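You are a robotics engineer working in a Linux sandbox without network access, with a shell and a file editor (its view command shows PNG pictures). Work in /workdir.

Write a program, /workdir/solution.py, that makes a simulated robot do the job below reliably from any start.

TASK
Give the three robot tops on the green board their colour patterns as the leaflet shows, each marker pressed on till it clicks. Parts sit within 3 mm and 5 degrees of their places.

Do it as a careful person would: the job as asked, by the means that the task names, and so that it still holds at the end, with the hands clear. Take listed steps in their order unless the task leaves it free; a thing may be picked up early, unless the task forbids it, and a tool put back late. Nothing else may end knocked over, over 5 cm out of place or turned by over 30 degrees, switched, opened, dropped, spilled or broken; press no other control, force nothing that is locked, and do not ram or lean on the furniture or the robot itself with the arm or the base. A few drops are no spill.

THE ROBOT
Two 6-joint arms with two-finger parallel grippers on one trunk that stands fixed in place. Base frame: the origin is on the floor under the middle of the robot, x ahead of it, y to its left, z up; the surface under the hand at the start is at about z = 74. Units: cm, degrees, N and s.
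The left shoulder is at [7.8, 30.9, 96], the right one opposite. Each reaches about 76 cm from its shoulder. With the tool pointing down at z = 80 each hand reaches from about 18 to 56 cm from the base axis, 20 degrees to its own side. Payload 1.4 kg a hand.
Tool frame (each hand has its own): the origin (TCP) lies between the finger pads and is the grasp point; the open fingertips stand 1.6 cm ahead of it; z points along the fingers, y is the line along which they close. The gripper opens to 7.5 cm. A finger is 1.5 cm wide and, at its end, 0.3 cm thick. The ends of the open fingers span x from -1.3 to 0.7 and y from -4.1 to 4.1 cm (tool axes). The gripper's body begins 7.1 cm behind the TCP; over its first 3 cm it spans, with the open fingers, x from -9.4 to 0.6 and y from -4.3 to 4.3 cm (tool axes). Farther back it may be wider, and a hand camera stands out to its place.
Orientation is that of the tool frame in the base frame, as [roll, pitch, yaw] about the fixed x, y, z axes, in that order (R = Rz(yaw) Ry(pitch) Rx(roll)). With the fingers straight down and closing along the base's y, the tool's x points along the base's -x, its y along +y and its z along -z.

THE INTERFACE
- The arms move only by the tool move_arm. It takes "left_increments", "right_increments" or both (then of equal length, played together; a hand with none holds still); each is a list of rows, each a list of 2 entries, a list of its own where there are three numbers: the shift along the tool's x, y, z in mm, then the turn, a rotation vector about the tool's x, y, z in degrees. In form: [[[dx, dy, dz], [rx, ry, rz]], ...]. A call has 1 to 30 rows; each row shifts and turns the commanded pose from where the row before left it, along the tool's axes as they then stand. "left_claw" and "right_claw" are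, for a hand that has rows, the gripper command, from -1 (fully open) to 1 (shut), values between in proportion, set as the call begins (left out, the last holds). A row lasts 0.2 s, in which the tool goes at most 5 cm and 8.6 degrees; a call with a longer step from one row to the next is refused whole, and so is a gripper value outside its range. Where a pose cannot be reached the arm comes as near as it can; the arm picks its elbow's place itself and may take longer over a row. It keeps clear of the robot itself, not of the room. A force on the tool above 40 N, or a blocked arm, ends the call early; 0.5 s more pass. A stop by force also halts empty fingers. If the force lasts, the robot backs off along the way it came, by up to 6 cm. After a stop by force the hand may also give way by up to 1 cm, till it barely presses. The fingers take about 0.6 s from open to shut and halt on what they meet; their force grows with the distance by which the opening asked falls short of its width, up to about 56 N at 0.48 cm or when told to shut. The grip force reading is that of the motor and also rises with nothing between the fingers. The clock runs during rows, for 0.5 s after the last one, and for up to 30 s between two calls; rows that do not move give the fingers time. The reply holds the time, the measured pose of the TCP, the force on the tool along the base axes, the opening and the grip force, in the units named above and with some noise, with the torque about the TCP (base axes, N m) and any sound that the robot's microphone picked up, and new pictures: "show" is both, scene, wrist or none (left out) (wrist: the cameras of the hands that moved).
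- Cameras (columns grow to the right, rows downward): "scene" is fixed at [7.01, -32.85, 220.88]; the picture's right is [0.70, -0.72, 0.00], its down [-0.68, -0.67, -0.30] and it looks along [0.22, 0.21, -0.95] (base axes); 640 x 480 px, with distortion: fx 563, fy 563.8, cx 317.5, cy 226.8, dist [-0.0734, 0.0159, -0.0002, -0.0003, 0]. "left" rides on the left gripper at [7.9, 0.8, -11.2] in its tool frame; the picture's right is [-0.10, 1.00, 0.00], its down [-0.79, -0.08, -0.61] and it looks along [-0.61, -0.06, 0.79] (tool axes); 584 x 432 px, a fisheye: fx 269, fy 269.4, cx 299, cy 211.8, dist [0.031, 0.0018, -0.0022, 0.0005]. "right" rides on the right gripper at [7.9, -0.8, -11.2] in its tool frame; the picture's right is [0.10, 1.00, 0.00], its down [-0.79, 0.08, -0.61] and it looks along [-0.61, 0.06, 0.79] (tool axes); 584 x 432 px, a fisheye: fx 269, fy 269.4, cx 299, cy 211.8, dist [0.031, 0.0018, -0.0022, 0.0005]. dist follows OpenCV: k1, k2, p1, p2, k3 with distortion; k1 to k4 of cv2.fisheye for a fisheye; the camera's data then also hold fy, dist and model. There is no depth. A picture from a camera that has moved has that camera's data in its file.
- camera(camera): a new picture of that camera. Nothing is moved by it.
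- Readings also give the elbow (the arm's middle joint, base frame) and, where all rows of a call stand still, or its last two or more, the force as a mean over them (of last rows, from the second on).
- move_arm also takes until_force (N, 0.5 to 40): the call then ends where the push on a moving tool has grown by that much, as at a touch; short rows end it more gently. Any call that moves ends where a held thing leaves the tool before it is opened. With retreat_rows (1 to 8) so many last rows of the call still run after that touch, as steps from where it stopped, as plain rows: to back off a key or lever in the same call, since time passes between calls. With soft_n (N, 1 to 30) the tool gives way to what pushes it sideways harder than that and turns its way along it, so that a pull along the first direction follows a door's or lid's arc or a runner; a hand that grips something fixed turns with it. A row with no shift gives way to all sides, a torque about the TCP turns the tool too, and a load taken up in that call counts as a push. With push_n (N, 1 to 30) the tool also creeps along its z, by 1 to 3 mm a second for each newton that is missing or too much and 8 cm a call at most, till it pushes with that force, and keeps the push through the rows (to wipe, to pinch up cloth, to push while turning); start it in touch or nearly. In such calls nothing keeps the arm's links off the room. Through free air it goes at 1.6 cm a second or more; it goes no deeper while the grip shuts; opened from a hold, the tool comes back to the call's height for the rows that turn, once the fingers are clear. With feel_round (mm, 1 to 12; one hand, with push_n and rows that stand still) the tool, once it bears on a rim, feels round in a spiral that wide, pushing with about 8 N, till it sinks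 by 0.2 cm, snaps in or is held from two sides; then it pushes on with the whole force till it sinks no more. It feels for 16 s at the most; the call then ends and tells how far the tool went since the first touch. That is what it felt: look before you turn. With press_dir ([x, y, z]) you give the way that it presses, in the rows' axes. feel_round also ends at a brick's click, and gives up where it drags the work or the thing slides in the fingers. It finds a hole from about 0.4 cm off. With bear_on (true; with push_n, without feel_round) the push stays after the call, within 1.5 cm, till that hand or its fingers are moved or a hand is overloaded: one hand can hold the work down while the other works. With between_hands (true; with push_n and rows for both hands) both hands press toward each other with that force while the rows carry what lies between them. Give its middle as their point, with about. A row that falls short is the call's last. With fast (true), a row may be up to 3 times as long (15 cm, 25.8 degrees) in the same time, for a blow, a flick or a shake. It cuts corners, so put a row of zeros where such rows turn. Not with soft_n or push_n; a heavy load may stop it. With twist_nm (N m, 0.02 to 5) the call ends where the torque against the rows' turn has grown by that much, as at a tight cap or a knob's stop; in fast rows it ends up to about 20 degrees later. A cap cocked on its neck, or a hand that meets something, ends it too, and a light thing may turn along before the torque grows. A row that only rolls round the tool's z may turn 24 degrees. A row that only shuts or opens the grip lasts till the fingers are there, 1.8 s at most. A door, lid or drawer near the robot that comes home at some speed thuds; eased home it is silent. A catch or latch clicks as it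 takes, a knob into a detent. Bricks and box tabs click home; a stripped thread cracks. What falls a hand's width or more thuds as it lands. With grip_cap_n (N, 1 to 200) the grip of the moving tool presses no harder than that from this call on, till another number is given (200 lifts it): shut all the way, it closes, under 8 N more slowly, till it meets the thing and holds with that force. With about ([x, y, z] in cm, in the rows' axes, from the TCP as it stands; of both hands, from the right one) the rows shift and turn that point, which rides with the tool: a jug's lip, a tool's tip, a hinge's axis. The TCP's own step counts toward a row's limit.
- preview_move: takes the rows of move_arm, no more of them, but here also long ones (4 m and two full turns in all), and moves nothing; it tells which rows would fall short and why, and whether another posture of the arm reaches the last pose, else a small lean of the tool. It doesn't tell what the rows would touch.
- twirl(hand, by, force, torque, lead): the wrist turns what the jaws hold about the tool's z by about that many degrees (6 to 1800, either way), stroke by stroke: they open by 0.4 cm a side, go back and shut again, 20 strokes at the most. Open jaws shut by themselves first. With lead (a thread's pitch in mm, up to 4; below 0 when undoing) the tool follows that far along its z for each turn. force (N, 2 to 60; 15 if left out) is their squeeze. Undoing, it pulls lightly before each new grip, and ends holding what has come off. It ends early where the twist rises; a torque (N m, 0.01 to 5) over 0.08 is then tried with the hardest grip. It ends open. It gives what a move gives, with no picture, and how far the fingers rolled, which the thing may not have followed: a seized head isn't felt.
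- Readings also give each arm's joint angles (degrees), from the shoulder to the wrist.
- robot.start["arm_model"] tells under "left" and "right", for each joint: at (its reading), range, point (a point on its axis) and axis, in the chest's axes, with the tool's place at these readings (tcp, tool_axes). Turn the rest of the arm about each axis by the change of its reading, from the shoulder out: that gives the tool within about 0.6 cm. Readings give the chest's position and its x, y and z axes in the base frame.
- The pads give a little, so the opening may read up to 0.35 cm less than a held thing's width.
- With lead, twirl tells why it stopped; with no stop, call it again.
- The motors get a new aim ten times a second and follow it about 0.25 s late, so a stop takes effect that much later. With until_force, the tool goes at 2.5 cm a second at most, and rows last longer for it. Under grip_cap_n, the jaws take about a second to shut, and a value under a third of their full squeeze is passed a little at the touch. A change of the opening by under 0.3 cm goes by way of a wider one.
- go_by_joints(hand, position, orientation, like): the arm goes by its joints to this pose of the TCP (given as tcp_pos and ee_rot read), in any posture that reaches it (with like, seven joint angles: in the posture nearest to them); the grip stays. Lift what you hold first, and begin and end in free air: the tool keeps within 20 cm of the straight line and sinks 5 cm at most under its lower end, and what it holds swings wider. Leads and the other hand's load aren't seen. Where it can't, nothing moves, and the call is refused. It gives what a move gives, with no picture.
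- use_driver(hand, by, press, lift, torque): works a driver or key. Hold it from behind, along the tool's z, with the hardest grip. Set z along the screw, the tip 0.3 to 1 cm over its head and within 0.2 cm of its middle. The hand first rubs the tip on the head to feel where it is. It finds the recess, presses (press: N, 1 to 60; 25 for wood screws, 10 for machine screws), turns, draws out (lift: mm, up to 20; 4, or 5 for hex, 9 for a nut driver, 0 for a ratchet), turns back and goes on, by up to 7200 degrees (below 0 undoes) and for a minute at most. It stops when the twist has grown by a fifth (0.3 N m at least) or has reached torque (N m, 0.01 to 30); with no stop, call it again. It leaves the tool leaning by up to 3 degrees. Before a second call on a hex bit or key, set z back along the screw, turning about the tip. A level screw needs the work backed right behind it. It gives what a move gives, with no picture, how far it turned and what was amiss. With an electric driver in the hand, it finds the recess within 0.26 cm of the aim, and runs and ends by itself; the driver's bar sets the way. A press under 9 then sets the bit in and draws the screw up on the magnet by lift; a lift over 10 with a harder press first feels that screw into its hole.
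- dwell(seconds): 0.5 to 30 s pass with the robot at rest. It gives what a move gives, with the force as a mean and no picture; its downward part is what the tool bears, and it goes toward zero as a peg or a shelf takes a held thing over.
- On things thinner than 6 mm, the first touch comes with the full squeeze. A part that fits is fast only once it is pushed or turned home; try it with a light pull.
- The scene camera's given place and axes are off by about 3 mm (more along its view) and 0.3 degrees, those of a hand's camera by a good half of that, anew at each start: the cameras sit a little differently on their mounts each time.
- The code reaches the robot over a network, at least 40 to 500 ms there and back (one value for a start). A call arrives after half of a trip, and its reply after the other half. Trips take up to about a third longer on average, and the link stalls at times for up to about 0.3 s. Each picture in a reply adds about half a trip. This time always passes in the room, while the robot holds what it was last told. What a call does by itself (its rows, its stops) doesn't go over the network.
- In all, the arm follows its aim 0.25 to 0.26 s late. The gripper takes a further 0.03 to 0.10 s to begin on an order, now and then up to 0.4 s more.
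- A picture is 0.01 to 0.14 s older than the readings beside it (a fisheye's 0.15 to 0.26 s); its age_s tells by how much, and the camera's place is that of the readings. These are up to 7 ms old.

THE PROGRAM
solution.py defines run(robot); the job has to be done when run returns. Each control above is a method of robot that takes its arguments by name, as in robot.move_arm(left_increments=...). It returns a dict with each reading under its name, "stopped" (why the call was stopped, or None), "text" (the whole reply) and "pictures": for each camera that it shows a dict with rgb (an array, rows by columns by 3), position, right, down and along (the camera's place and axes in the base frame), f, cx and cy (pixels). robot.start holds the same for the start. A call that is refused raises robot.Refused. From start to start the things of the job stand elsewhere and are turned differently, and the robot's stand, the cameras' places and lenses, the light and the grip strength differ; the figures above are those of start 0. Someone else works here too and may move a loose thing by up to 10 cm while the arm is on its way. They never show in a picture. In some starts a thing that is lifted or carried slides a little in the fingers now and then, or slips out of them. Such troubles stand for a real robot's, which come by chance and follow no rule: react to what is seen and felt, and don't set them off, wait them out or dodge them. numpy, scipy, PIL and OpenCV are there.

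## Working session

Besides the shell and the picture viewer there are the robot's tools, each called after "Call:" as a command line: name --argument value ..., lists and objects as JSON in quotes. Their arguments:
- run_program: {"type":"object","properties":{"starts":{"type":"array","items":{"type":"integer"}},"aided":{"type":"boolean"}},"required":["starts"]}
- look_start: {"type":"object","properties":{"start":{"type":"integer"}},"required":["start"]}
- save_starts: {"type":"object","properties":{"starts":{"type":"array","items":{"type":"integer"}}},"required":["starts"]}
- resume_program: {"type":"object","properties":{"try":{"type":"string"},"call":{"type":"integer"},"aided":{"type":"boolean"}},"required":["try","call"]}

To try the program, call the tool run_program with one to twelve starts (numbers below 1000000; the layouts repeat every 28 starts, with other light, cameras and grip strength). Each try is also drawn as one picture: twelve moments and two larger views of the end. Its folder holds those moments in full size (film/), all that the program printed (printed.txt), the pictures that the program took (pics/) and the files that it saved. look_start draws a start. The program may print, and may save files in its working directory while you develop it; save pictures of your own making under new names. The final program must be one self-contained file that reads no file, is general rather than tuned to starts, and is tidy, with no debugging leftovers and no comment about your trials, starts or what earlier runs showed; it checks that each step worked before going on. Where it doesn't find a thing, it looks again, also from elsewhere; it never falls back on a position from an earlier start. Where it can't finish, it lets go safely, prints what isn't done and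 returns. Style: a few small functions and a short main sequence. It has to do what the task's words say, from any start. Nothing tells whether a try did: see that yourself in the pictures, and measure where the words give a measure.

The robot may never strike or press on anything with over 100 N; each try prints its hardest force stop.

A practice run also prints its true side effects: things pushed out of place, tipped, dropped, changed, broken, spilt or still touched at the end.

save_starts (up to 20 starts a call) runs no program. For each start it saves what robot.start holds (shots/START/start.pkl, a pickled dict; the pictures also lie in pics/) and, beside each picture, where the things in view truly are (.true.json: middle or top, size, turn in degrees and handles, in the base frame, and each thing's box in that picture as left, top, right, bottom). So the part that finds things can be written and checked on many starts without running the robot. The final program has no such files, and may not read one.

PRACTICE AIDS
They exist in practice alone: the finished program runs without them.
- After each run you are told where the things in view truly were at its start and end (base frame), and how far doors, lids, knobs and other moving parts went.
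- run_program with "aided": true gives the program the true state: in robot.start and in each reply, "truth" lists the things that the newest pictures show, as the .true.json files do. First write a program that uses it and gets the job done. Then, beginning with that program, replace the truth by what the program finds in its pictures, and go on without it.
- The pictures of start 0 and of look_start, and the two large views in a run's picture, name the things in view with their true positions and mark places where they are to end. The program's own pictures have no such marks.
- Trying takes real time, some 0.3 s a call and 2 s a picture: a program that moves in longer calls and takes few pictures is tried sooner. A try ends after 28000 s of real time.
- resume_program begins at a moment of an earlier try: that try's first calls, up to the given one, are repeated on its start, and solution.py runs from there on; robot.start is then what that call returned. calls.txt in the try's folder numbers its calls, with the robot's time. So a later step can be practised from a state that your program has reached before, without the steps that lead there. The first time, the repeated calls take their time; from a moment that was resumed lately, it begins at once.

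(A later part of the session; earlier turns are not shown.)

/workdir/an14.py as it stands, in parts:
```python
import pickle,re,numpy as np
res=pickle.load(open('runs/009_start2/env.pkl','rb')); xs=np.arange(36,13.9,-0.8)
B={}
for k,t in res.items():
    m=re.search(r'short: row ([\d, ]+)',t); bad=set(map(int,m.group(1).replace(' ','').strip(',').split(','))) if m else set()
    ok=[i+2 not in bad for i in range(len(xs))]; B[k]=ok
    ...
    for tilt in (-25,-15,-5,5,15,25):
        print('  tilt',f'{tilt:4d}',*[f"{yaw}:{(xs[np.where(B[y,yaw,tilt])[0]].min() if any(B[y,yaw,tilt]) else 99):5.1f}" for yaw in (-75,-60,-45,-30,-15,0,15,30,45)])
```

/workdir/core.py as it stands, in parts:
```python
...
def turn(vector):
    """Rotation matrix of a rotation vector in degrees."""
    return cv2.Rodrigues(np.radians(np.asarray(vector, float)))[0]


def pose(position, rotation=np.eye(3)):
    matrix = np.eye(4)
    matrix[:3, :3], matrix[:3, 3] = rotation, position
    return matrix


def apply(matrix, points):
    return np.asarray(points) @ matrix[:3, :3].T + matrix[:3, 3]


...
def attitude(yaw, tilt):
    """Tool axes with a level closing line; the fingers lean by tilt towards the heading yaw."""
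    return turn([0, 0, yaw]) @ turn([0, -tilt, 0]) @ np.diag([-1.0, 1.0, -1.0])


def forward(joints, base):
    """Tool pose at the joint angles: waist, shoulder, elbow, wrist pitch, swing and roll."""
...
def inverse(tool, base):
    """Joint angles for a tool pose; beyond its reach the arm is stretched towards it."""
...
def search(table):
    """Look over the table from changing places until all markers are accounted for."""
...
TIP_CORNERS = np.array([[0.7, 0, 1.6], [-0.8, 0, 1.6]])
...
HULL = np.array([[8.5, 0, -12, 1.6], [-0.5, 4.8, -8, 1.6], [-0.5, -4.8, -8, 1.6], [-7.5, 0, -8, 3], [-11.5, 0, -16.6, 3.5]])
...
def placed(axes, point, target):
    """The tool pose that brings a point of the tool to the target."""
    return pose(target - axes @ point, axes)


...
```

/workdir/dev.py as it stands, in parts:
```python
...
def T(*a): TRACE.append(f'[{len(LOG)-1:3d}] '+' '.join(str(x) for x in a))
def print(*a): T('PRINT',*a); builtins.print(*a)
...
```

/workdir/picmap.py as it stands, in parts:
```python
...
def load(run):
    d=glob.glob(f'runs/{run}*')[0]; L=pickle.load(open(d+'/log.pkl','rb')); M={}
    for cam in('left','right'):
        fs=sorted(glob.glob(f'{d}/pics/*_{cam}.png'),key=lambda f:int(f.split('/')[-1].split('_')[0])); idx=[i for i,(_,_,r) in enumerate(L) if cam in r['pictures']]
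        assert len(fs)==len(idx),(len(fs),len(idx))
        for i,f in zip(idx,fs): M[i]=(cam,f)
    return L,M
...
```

```bash
cd /workdir && cat > an30.py <<'E'
import pickle,sys
from core import *
np.set_printoptions(precision=2,suppress=True,linewidth=200)
def grav(q):
    sh,el,wr=np.radians(q[1:4]); a1=np.sin(sh); a2=np.cos(sh+el-np.pi/2-.24); a3=np.cos(sh+el+wr-np.pi/2)
    return np.array([0,.55*a1+.45*a2+.15*a3,.45*a2+.15*a3,.15*a3,0,0])
for run in sys.argv[1:]:
    res=pickle.load(open(f'tmp/cams_{run}.pkl','rb'))
    for arm in('left','right'):
        V=[];last=None
        for d in res:
            if d['arm']==arm and (d['F'] is None or d['F'][2]<3.5) and (last is None or np.abs(d['q']-last).max()>3): V.append(d); last=d['q']
        for model in('off base','off base mount','off base mount sag','off base mount sag tilt'):
            def err(x):
                E=[]
                for d in V:
                    q=d['q']+x[:6]+(grav(d['q'])*np.r_[0,x[12:15],0,0] if 'sag' in model else 0)
                    cam=pose(d['base']+x[15:18],turn(np.r_[x[18:20],0]*('tilt' in model)))@forward(q,np.zeros(3))@d['mount']@(pose(x[6:9],turn(x[9:12])) if 'mount' in model else np.eye(4))
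                    E.append(np.r_[cam[:3,3]-d['true'][:3,3],Rotation.from_matrix(cam[:3,:3]@d['true'][:3,:3].T).as_rotvec(degrees=True)])
                return np.array(E)
            x=least_squares(lambda x:np.r_[(err(x)/[.2,.2,.2,.4,.4,.4]).ravel(),x[:6]/5,x[6:12]/.2,x[12:]/5],np.zeros(20),loss='soft_l1',max_nfev=10).x
            print(run,arm,len(V),model,x[:6],'base',x[15:20],'mount',x[6:12],'sag',x[12:15],'mad',1.48*np.median(np.abs(err(x)),0))
E
python an30.py 010_start2 010_start18| sed 's/  */ /g;s/\[ /[/g;s/\. / /g'
```

```text
010_start2 left 73 off base [0.66 -0.25 0.53 -4.29 -0.95 1.69] base [-1.86 0.03 0.38 0 0 ] mount [-0 -0 0 0 -0 0.] sag [-0 -0 -0.] mad [0.2 0.15 0.12 0.31 0.23 0.27]
010_start2 left 73 off base mount [0.49 -0.07 0.11 -3.81 -0.77 1.55] base [-1.69 -0.1 -0.06 0 0 ] mount [0.19 0.11 -0.42 -0.28 -0.09 -0.12] sag [0 -0 0.] mad [0.1 0.14 0.13 0.28 0.28 0.27]
010_start2 left 73 off base mount sag [0.4 0.7 -0.96 -4.39 -0.69 1.46] base [-1.67 -0.07 0.45 0 0 ] mount [0.22 -0.11 -0.21 -0.31 -0.14 -0.16] sag [-0.83 3.32 6.9 ] mad [0.09 0.13 0.09 0.26 0.22 0.26]
010_start2 left 73 off base mount sag tilt [0.36 0.74 -0.49 -4.49 -1.19 1.34] base [-1.74 -0.08 0.29 0.34 -0.81] mount [0.32 0.02 -0.25 -0.14 -0.14 -0.18] sag [-0.16 2.34 6.31] mad [0.12 0.12 0.06 0.18 0.21 0.22]
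010_start2 right 74 off base [-0.31 -0.41 0.04 -2.46 -0.27 -0.5 ] base [-1.4 0.32 0.22 0 0 ] mount [0 0 0 0 -0 -0.] sag [0 0 -0.] mad [0.15 0.14 0.19 0.25 0.63 0.22]
010_start2 right 74 off base mount [-0.25 -0.22 -0.32 -1.8 -0.77 -0.42] base [-1.26 0.45 -0.28 0 0 ] mount [-0.09 0.23 -0.35 -0.62 0.37 0.26] sag [0 -0 0.] mad [0.13 0.12 0.18 0.23 0.49 0.23]
010_start2 right 74 off base mount sag [-0.18 -1.09 -0.44 -1.94 -0.83 -0.31] base [-1.2 0.39 -0.18 0 0 ] mount [-0.07 0.21 -0.22 -0.7 0.42 0.26] sag [0.82 1.04 4.99] mad [0.12 0.13 0.18 0.24 0.48 0.22]
010_start2 right 74 off base mount sag tilt [-0.08 -0.74 -0.19 -2.25 -0.51 -0.02] base [-1.27 0.25 -0.3 -0.4 -0.66] mount [-0.1 0.33 -0.22 -0.34 0.67 0.33] sag [0.69 0.87 4.37] mad [0.11 0.12 0.16 0.16 0.4 0.23]
010_start18 left 33 off base [0.15 1.4 2.04 -5.73 0.07 0.55] base [-0.77 1.16 1.84 0 0 ] mount [0 -0 0 -0 0 0.] sag [0 0 0.] mad [0.3 0.32 0.5 0.92 1.2 0.61]
010_start18 left 33 off base mount [-0.77 1.01 1.36 -3.91 -0 -0.4 ] base [0.68 2.24 1.44 0 0 ] mount [-0.91 -0.86 -0.55 -0.81 0.18 0.25] sag [-0 0 -0.] mad [0.3 0.41 0.39 0.63 1.17 0.58]
010_start18 left 33 off base mount sag [-1.37 4.58 -2.22 -3.88 0.28 -0.97] base [0.53 2 1.3 0 0 ] mount [-0.3 -1.05 -1.16 -0.64 -0.01 0.04] sag [-3.66 5.34 -1.42] mad [0.34 0.48 0.25 0.58 0.93 0.58]
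010_start18 left 33 off base mount sag tilt [-0.37 2.56 -2.5 -2.71 0.81 0.13] base [0.11 1.32 0.57 0.06 2.71] mount [-0.2 -0.34 -1.32 -1.82 -0.05 0 ] sag [-4.09 5.19 -1.04] mad [0.22 0.31 0.24 0.58 0.74 0.67]
010_start18 right 16 off base [-2.08 0.16 -1.83 -0.21 -0.92 -1.23] base [-2.14 3.48 -0.3 0 0 ] mount [-0 -0 -0 0 -0 -0.] sag [0 -0 0.] mad [0.38 0.33 0.17 0.53 0.6 0.34]
010_start18 right 16 off base mount [-1.3 -0.2 -1.23 -0.41 -0.74 -0.38] base [-1.32 3.07 -1.01 0 0 ] mount [0.25 0.11 -0.87 -0.09 -0.08 -0.14] sag [0 0 0.] mad [0.32 0.33 0.19 0.44 0.61 0.35]
010_start18 right 16 off base mount sag [-1.7 2.31 -1.9 0.22 -0.82 -0.82] base [-1.51 3.13 -1.46 0 0 ] mount [0.24 0.02 -1.32 -0.09 -0.05 -0.09] sag [-2.5 -2.21 -0.96] mad [0.39 0.3 0.2 0.39 0.52 0.35]
010_start18 right 16 off base mount sag tilt [-1.86 4.12 -2.02 -1.57 2.13 -1.19] base [-2.08 2.17 -0.19 -1.89 -2.49] mount [0.12 0.11 -0.87 -0.07 -0.06 -0.08] sag [-1.01 -1.65 -3.41] mad [0.29 0.15 0.18 0.41 0.59 0.31]
```

```bash
cd /workdir && grep -l preview e*.py; grep -n -B8 -A8 preview e6.py | head -80; head -c 1500 runs/009_start2/printed.txt
```

```text
e1.py
e5.py
e6.py
7-    to=np.linalg.inv(arm.mount); r=RADIUS[colour]
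8-    if not pic.outlines[colour]: return None
9-    rays=np.vstack(pic.outlines[colour]); x=np.r_[centre,0]; view=unit(centre-arm.mount[:3,3])
10-    f=lambda x,rays,e=True:pic.miss(rays,apply(to,x[:3]),to[:3,:3]@turn([0,x[3],0])@normal,r,e)
11-    rays=rays[rays@unit(apply(to,centre))>np.cos(1.7*r/np.linalg.norm(apply(to,centre)))]
12-    for e,loss in ((False,'soft_l1'),(True,'cauchy')):
13-        s=least_squares(lambda x:np.r_[f(x,rays,e),(x[:3]-centre)@view/along*3,x[3]/2*3],x,loss=loss,f_scale=.5); x=s.x
14-    return x[:3],x[3],np.mean(np.abs(s.fun)<1),len(rays)
15:def preview(arm,goal):
16-    step=np.linalg.inv(arm.command)@goal
17:    r=arm.robot._r.preview_move(**{arm.name+'_increments':[[(10*step[:3,3]).tolist(),Rotation.from_matrix(step[:3,:3]).as_rotvec(degrees=True).tolist()]]})
18-    return r['text'][:170].replace('\n',' ')
19-def lead(arm): return inverse(arm.command,arm.base)-arm.joints
20-def wiggle(arm,tag):
21-    q=inverse(arm.command,arm.base); out=[]
22-    for s in (1,-1):
23-        arm.play([q+s*np.array([2,-3,3,-3,3,3]),q+s*np.array([2,-3,3,-3,3,3]),q],rest=3); out.append(lead(arm))
24-    print('   wiggle',tag,'mid',(out[0]+out[1])/2,'half',(out[0]-out[1])/2)
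25-def resync(arm):
--
38-        arms=[Arm(robot,'left'),Arm(robot,'right')]
39-        park(arms[1]); park(arms[0])
40-        arm=arms[0]; res={}
41-        for y in (46,38,30,22,14,4,-10):
42-            for yaw in (-75,-60,-45,-30,-15,0,15,30,45):
43-                for tilt in (-25,-15,-5,5,15,25):
44-                    R=attitude(yaw,tilt); xs=np.arange(36,13.9,-0.8)
45-                    goals=[pose([36,y,88],R)]+[pose(np.r_[x,y,74.5]-R@hold_for(tilt),R) for x in xs]
46:                    r=robot._r.preview_move(left_increments=rows_for(arm.command,goals))
47-                    res[y,yaw,tilt]=r['text']
48-        pickle.dump(res,open('env.pkl','wb')); print({k:v for k,v in r.items() if k!='truth'})
49-        table=find_board(arms)
50-        for xy,tilt,roll,deep in (((56,49.9),40,0,1.5),((63.6,28.4),50,45,1.5),((76.6,25.7),52,90,1.8),((76.6,25.7),55,45,1.8)):
51-            m=min(table.loose,key=lambda m:np.linalg.norm(m.centre[:2]-xy))
52-            yaw=np.degrees(np.arctan2(*(m.centre-arm.base)[1::-1])); out=turn([0,0,yaw])[:,0]
53-            R=attitude(yaw,tilt)@turn([0,0,-roll])
54-            tip=np.array([0.7*(roll<80),0,1.6])
{'stopped': None, 'text': 'left hand would fall short: row 1, 13, 14, 15, 16, 17, 18, 19, 20, 21, 22, 23, 24, 25, 26, 27, 28, 29 (row 1: joint 4 at its end (1 is at the shoulder); short by 1.3 cm and 1.0 degrees; no clear posture reaches the last pose from here)', 'left hand would fall short': 'row 1, 13, 14, 15, 16, 17, 18, 19, 20, 21, 22, 23, 24, 25, 26, 27, 28, 29 (row 1: joint 4 at its end (1 is at the shoulder); short by 1.3 cm and 1.0 degrees; no clear posture reaches the last pose from here)', 'pictures': {}}
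9 [57.48 49.74 74.5 ]
5 [57.41 49.84 74.5 ]
3.5 4 [-0.65 -0.17  3.35] [57.44 49.93 74.5 ]
1.5 4 [-0.82 -0.21  1.16] [57.54 49.99 74.5 ]
press [0.85 0.34 0.85] [-6.65, -1.78, 5.59] (array([57.1, 50.3, 74.5]), 0)
drag 1.5 [1.01 0.34 0.86] [3.45, 2.06, 3.43] (array([57.3, 50.3, 74.5]), 0)
drag 3 [-0.1  -0.11  0.82] [4.32, 1.69, 2.68] (array([57.3, 50.3, 74.5]), 0)
drag 5 [-2.73 -1.39 -0.14] [3.91, 1.64, 1.33] (array([57.1, 50.1, 74.5]), 0)
13 [64.46 27.98 74.5 ]
7 [64.59 28.01 74.5 ]
3.5 3 [-0.67  0.27  3.46] [64.6  27.86 74.5 ]
1.5 4 [-0.83 -0.05  1.24] [64.52 27.65 74.5 ]
press [ 0.65 -0.    0.63] [-5.06, 0.6, 3.89] (array([63.6, 28.4, 74.5]), 0)
drag 1.5 [0.49 0.05 0.75] [5.72, 1.49, 2.63] (array([63.6, 28.4, 74.5]), 0)
drag 3 [-0.87  0.1   0.62] [4.51, 0.24, 0.39] (array([63.6, 28.3, 74.5]), 0)
drag 5 [-3.07  0.08  0.12] [6.36, 0.16, -1.13] (array([63.6, 28.3, 74.5]), 0)
4 [77.23 25.27 74.5 ]
5 [77.66 25.26 74.5 ]
3.5 2 [-0.79  0.17  3.53] [77.67 25.03 74.5 ]
1.5
```

```bash
cd /workdir && cat > an31.py <<'E'
from core import *
np.set_printoptions(precision=2,suppress=True,linewidth=200)
base=np.array([6,30,96.])
for b,off in ((np.zeros(3),0),(np.array([-1.86,0,.38]),-4.3)):
  for tilt in (30,35,40,45,49,52,54,57,60,65):
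    ax=attitude(0,tilt); pt=ax.T@np.r_[(ax@[0.4,0,1.6])[:2],(TIP_CORNERS@ax.T)[:,2].min()+.3]
    for r in np.arange(60,80,.1):
        t=placed(ax,pt,np.array([6+r,30,74.5])); q=inverse(t,base+b)
        if q[2]<18: break
    print(tilt,'reach',round(r,1),q[1:4]-[0,0,off],'cam',apply(t,[7.9,0,-11.2])-[6+r,30,74],'hull z',apply(t,HULL[:,:3])[:,2]-74-HULL[:,3])
import pickle
LAY=pickle.load(open('tmp/layouts.pkl','rb'))
for k in range(28):
    (bx,by),ms=LAY[k]; d=sorted([(round(np.hypot(p[0]-6,abs(p[1])-30),1),c,p[:2]) for c,p in ms],key=lambda t:-t[0])
    print(k,bx,round(by,1),d[0],d[1][0],'near',min((round(p[0],1),round(p[1],1)) for c,p in ms))
E
python an31.py
```

```text
30 reach 62.2 [86.72 13.78 49.5 ] cam [-12.9    0.     7.69] hull z [ 6.48  7.51  7.51  9.61 18.56]
35 reach 64.4 [87.64 13.78 43.58] cam [-13.49   0.     6.56] hull z [ 5.27  7.15  7.15  9.77 18.61]
40 reach 66.4 [87.68 15.98 36.34] cam [-13.97   0.     5.38] hull z [ 4.    6.73  6.73  9.82 18.48]
45 reach 68.4 [90.07 13.78 31.15] cam [-14.35   0.     4.16] hull z [ 2.7   6.24  6.24  9.79 18.2 ]
49 reach 69.8 [90.44 15.45 25.11] cam [-14.58   0.     3.16] hull z [ 1.64  5.8   5.8   9.69 17.85]
52 reach 70.8 [90.42 17.45 20.13] cam [-14.7    0.     2.41] hull z [ 0.83  5.46  5.46  9.57 17.52]
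54 reach 71.5 [92.88 13.78 19.33] cam [-14.76   0.     1.9 ] hull z [ 0.28  5.21  5.21  9.48 17.27]
57 reach 72.4 [93.95 13.78 15.27] cam [-14.82   0.     1.13] hull z [-0.53  4.83  4.83  9.31 16.84]
60 reach 73.2 [93.61 16.76  9.63] cam [-14.84   0.     0.36] hull z [-1.35  4.44  4.44  9.1  16.37]
65 reach 74.4 [95.08 17.82  2.1 ] cam [-14.77   0.    -0.92] hull z [-2.72  3.74  3.74  8.69 15.45]
30 reach 60.4 [87.14 13.78 53.37] cam [-12.9    0.     7.69] hull z [ 6.48  7.51  7.51  9.61 18.56]
35 reach 62.5 [87.42 15.09 46.79] cam [-13.49   0.     6.56] hull z [ 5.27  7.15  7.15  9.77 18.61]
40 reach 64.6 [89.18 13.78 41.34] cam [-13.97   0.     5.38] hull z [ 4.    6.73  6.73  9.82 18.48]
45 reach 66.5 [90.49 13.78 35.03] cam [-14.35   0.     4.16] hull z [ 2.7   6.24  6.24  9.79 18.2 ]
49 reach 68.0 [91.67 13.78 29.85] cam [-14.58   0.     3.16] hull z [ 1.64  5.8   5.8   9.69 17.85]
52 reach 69.0 [92.63 13.78 25.89] cam [-14.7    0.     2.41] hull z [ 0.83  5.46  5.46  9.57 17.52]
54 reach 69.6 [93.31 13.78 23.21] cam [-14.76   0.     1.9 ] hull z [ 0.28  5.21  5.21  9.48 17.27]
57 reach 70.5 [94.37 13.78 19.15] cam [-14.82   0.     1.13] hull z [-0.53  4.83  4.83  9.31 16.84]
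60 reach 71.3 [93.85 17.14 13.31] cam [-14.84   0.     0.36] hull z [-1.35  4.44  4.44  9.1  16.37]
65 reach 72.5 [95.79 17.24  6.27] cam [-14.77   0.    -0.92] hull z [-2.72  3.74  3.74  8.69 15.45]
0 49.5 -8.1 (np.float64(60.8), 'pink', array([62.6,  7.8])) 60.7 near (np.float64(32.1), np.float64(-57.7))
1 49.5 1.0 (np.float64(66.6), 'blue', array([71.4, 42.7])) 59.6 near (np.float64(26.1), np.float64(7.5))
2 49.5 5.9 (np.float64(70.7), 'green', array([76.6, 25.7])) 61.9 near (np.float64(27.6), np.float64(-4.5))
3 49.5 -14.2 (np.float64(65.2), 'green', array([ 63.9, -60. ])) 59.3 near (np.float64(29.7), np.float64(-33.1))
4 44.5 -4.5 (np.float64(59.1), 'pink', array([58.6, -3.1])) 52.6 near (np.float64(25.6), np.float64(-18.9))
5 49.5 1.5 (np.float64(65.0), 'green', array([ 71. , -27.8])) 57.4 near (np.float64(28.1), np.float64(16.1))
6 49.5 6.1 (np.float64(60.8), 'pink', array([62.5, -7.6])) 58.3 near (np.float64(34.4), np.float64(-24.8))
7 39.5 1.5 (np.float64(52.6), 'pink', array([ 57.9, -38.7])) 50.9 near (np.float64(21.2), np.float64(19.5))
8 39.5 -9.0 (np.float64(62.7), 'blue', array([67.9, 19.9])) 53.5 near (np.float64(18.8), np.float64(4.5))
9 44.5 1.0 (np.float64(54.2), 'green', array([57. , 11.8])) 52.8 near (np.float64(24.9), np.float64(7.0))
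10 49.5 -8.8 (np.float64(62.1), 'pink', array([62.2, -3.5])) 59.7 near (np.float64(28.4), np.float64(-39.8))
11 44.5 5.5 (np.float64(60.9), 'blue', array([62.7, 52.2])) 53.4 near (np.float64(25.0), np.float64(-32.8))
12 49.5 5.9 (np.float64(59.6), 'pink', array([62.8, 48. ])) 58.3 near (np.float64(33.0), np.float64(19.3))
13 39.5 -4.5 (np.float64(56.2), 'green', array([55. , -2.4])) 48.2 near (np.float64(18.8), np.float64(-24.9))
14 44.5 -4.1 (np.float64(68.1), 'pink', array([73.3, 19.4])) 63.6 near (np.float64(24.9), np.float64(-21.8))
15 44.5 -14.6 (np.float64(63.0), 'blue', array([67.9, 18.3])) 61.7 near (np.float64(25.0), np.float64(-47.0))
16 44.5 -14.5 (np.float64(59.3), 'pink', array([59.2,  3.8])) 55.5 near (np.float64(26.6), np.float64(-10.2))
17 44.5 -3.8 (np.float64(61.7), 'pink', array([67.2, 22. ])) 52.5 near (np.float64(25.4), np.float64(-39.8))
18 39.5 2.2 (np.float64(54.0), 'green', array([ 58.7, -41.6])) 49.4 near (np.float64(18.2), np.float64(-16.3))
19 44.5 -13.1 (np.float64(60.3), 'pink', array([59.2, -1.7])) 55.5 near (np.float64(24.1), np.float64(-26.3))
20 44.5 1.8 (np.float64(52.6), 'blue', array([57.9, 38.7])) 50.5 near (np.float64(24.7), np.float64(37.1))
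21 44.5 -3.4 (np.float64(55.1), 'green', array([60.1, 40.7])) 52.8 near (np.float64(23.0), np.float64(-12.9))
22 39.5 -8.3 (np.float64(51.3), 'green', array([52.6,  8.5])) 47.7 near (np.float64(19.8), np.float64(-32.9))
23 49.5 -13.3 (np.float64(68.8), 'pink', array([ 71.4, -51.3])) 63.3 near (np.float64(28.2), np.float64(-21.4))
24 49.5 -14.0 (np.float64(60.9), 'pink', array([66.9, 29.8])) 57.8 near (np.float64(29.7), np.float64(-20.9))
25 39.5 1.5 (np.float64(54.1), 'pink', array([60. , 26.2])) 44.8 near (np.float64(19.9), np.float64(-6.2))
26 44.5 -3.4 (np.float64(59.2), 'green', array([64.8, 23.3])) 48.8 near (np.float64(29.4), np.float64(-19.3))
27 49.5 -4.6 (np.float64(65.6), 'pink', array([ 71.3, -35.9])) 59.9 near (np.float64(28.2), np.float64(-6.5))
```

```bash
cd /workdir && sed -n 26,37p e6.py; cat > an32.py <<'E'
from core import *
import pickle,re
np.set_printoptions(precision=1,suppress=True,linewidth=200)
env=pickle.load(open('runs/009_start2/env.pkl','rb'))
from collections import Counter
print(Counter(re.sub(r'[\d.]+','#',v.split('(',1)[-1])[:70] for v in env.values()))
xs=np.arange(36,13.9,-0.8)
for y in (46,38,30,22,14,4,-10):
    print('y',y)
    for tilt in (-25,-15,-5,5,15,25):
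        row=[]
        for yaw in (-75,-60,-45,-30,-15,0,15,30,45):
            t=env[y,yaw,tilt]; m=re.search(r'short: row ([\d, ]+)',t); rows=[int(a) for a in m.group(1).split(',')] if m else []
            rows=[r for r in rows if r>1]; why='b' if 'body' in t else 'j' if 'joint' in t else '?'
            row.append(f'{xs[rows[0]-2]:5.1f}{why}' if rows else '   -  ')
        print(f'{tilt:4d}',*row)
E
python an32.py
```

```text
    r=arm.reply; n=arm.name
    p,e=r[n+'_tcp_pos'],r[n+'_ee_rot']; arm.command=arm.reading
    arm.take(arm.robot.go_by_joints(hand=n,position=p,orientation=e,like=r[n+'_joint angles']))
    print('   resync moved',arm.reading[:3,3]-p,'t',arm.reply['time_s']-r['time_s'])
def rows_for(start,goals):
    rows=[]
    for g in goals:
        s=np.linalg.inv(start)@g; rows.append([(10*s[:3,3]).tolist(),Rotation.from_matrix(s[:3,:3]).as_rotvec(degrees=True).tolist()]); start=g
    return rows
def run(robot):
    robot=Spy(robot)
    try:
Counter({"row #: the arm would meet the robot's body; short by # cm and # degree": 327, 'row #: joint # at its end (# is at the shoulder); short by # cm and # ': 47, 'every row is in reach': 4})
y 46
 -25  20.8b  20.0b  19.2b  17.6b  16.0b  14.4b    -      -      -  
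 -15  21.6b  20.8b  19.2b  18.4b  16.8b  15.2b  14.4b    -      -  
  -5  21.6b  20.8b  20.0b  19.2b  17.6b  16.0b  15.2b    -      -  
   5  21.6b  21.6b  20.8b  20.0b  18.4b  16.8b  24.8b  24.8b  24.0b
  15  23.2j  21.6b  21.6b  20.8b  20.0b  18.4b  28.8b  28.0b  26.4b
  25  28.0j  21.6b  21.6b  21.6b  20.8b  20.0b  30.4b  29.6b  28.0b
y 38
 -25  20.8b  20.0b  19.2b  17.6b  16.0b  14.4b  16.0b  17.6b  18.4b
 -15  21.6b  20.8b  19.2b  18.4b  16.8b  15.2b  16.8b  18.4b  19.2b
  -5  21.6b  20.8b  20.0b  19.2b  17.6b  16.8b  17.6b  19.2b  20.0b
   5  22.4b  21.6b  20.8b  24.0b  25.6b  25.6b  25.6b  24.8b  24.0b
  15  22.4b  22.4b  21.6b  25.6b  28.8b  28.8b  28.8b  28.0b  26.4b
  25  22.4b  23.2b  22.4b  24.0b  30.4b  30.4b  30.4b  29.6b  28.0b
y 30
 -25  20.8b  20.0b  19.2b  17.6b  16.0b  14.4b  16.0b  17.6b  19.2b
 -15  21.6b  20.8b  19.2b  18.4b  16.8b  16.0b  16.8b  18.4b  19.2b
  -5  21.6b  20.8b  20.0b  19.2b  18.4b  19.2b  18.4b  19.2b  20.0b
   5  22.4b  21.6b  23.2b  24.0b  25.6b  25.6b  25.6b  24.8b  24.0b
  15  22.4b  22.4b  24.8b  27.2b  28.8b  28.8b  28.8b  28.0b  26.4b
  25  22.4b  23.2b  26.4b  28.8b  30.4b  30.4b  30.4b  29.6b  27.2b
y 22
 -25  20.8b  20.0b  19.2b  17.6b  16.0b  14.4b  16.0b  17.6b  18.4b
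 -15  21.6b  20.8b  19.2b  18.4b  16.8b  15.2b  16.8b  18.4b  20.0b
  -5  21.6b  20.8b  20.0b  19.2b  17.6b  17.6b  17.6b  19.2b  20.0b
   5  22.4b  21.6b  23.2b  24.0b  25.6b  25.6b  25.6b  24.8b  24.0b
  15  22.4b  22.4b  24.8b  27.2b  28.8b  28.8b  28.8b  28.0b  26.4b
  25  22.4b  23.2b  26.4b  28.8b  30.4b  30.4b  30.4b  29.6b  28.0b
y 14
 -25  20.8b  20.0b  19.2j  17.6j  16.0j  14.4b  16.0b  17.6b  18.4b
 -15  21.6b  20.8b  19.2b  18.4b  16.8b  15.2b  16.8b  18.4b  20.0b
  -5  21.6b  20.8b  20.0b  19.2b  17.6b  16.0b  17.6b  19.2b  20.0b
   5  22.4b  21.6b  23.2b  24.0b  25.6b  25.6b  25.6b  24.8b  24.0b
  15  22.4b  22.4b  25.6b  27.2b  28.8b  28.8b  28.8b  28.0b  26.4b
  25  22.4b  23.2b  26.4b  28.8b  30.4b  30.4b  30.4b  29.6b  27.2b
y 4
 -25  36.0j  36.0j  36.0j  36.0j  36.0j  36.0j  16.0b  17.6b  18.4b
 -15  21.6b  20.8j  19.2j  18.4j  16.8b  15.2b  16.8b  18.4b  20.0b
  -5  21.6b  20.8b  20.0b  19.2b  17.6b  16.0b  17.6b  19.2b  20.0b
   5  22.4b  21.6b  23.2b  24.0b  25.6b  25.6b  25.6b  24.8b  24.0b
  15  22.4b  22.4b  25.6b  27.2b  28.8b  28.8b  28.8b  28.0b  26.4b
  25  22.4b  23.2b  26.4b  28.8b  30.4b  30.4b  30.4b  29.6b  27.2b
y -10
 -25  36.0j  36.0j  36.0j  36.0j  36.0j  36.0j  36.0j  36.0j  18.4b
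 -15  36.0j  36.0j  36.0j  36.0j  36.0j  36.0j  36.0j  18.4j  19.2b
  -5  36.0j  36.0j  36.0j  36.0j  36.0j  36.0j  36.0j  19.2b  20.0b
   5  22.4j  21.6j  23.2j  24.8j  25.6j  25.6j  25.6b  24.8b  24.0b
  15  22.4b  22.4b  24.8b  27.2b  28.8b  28.8b  28.8b  28.0b  26.4b
  25  22.4b  23.2b  26.4b  28.8b  30.4b  30.4b  30.4b  29.6b  27.2j
```

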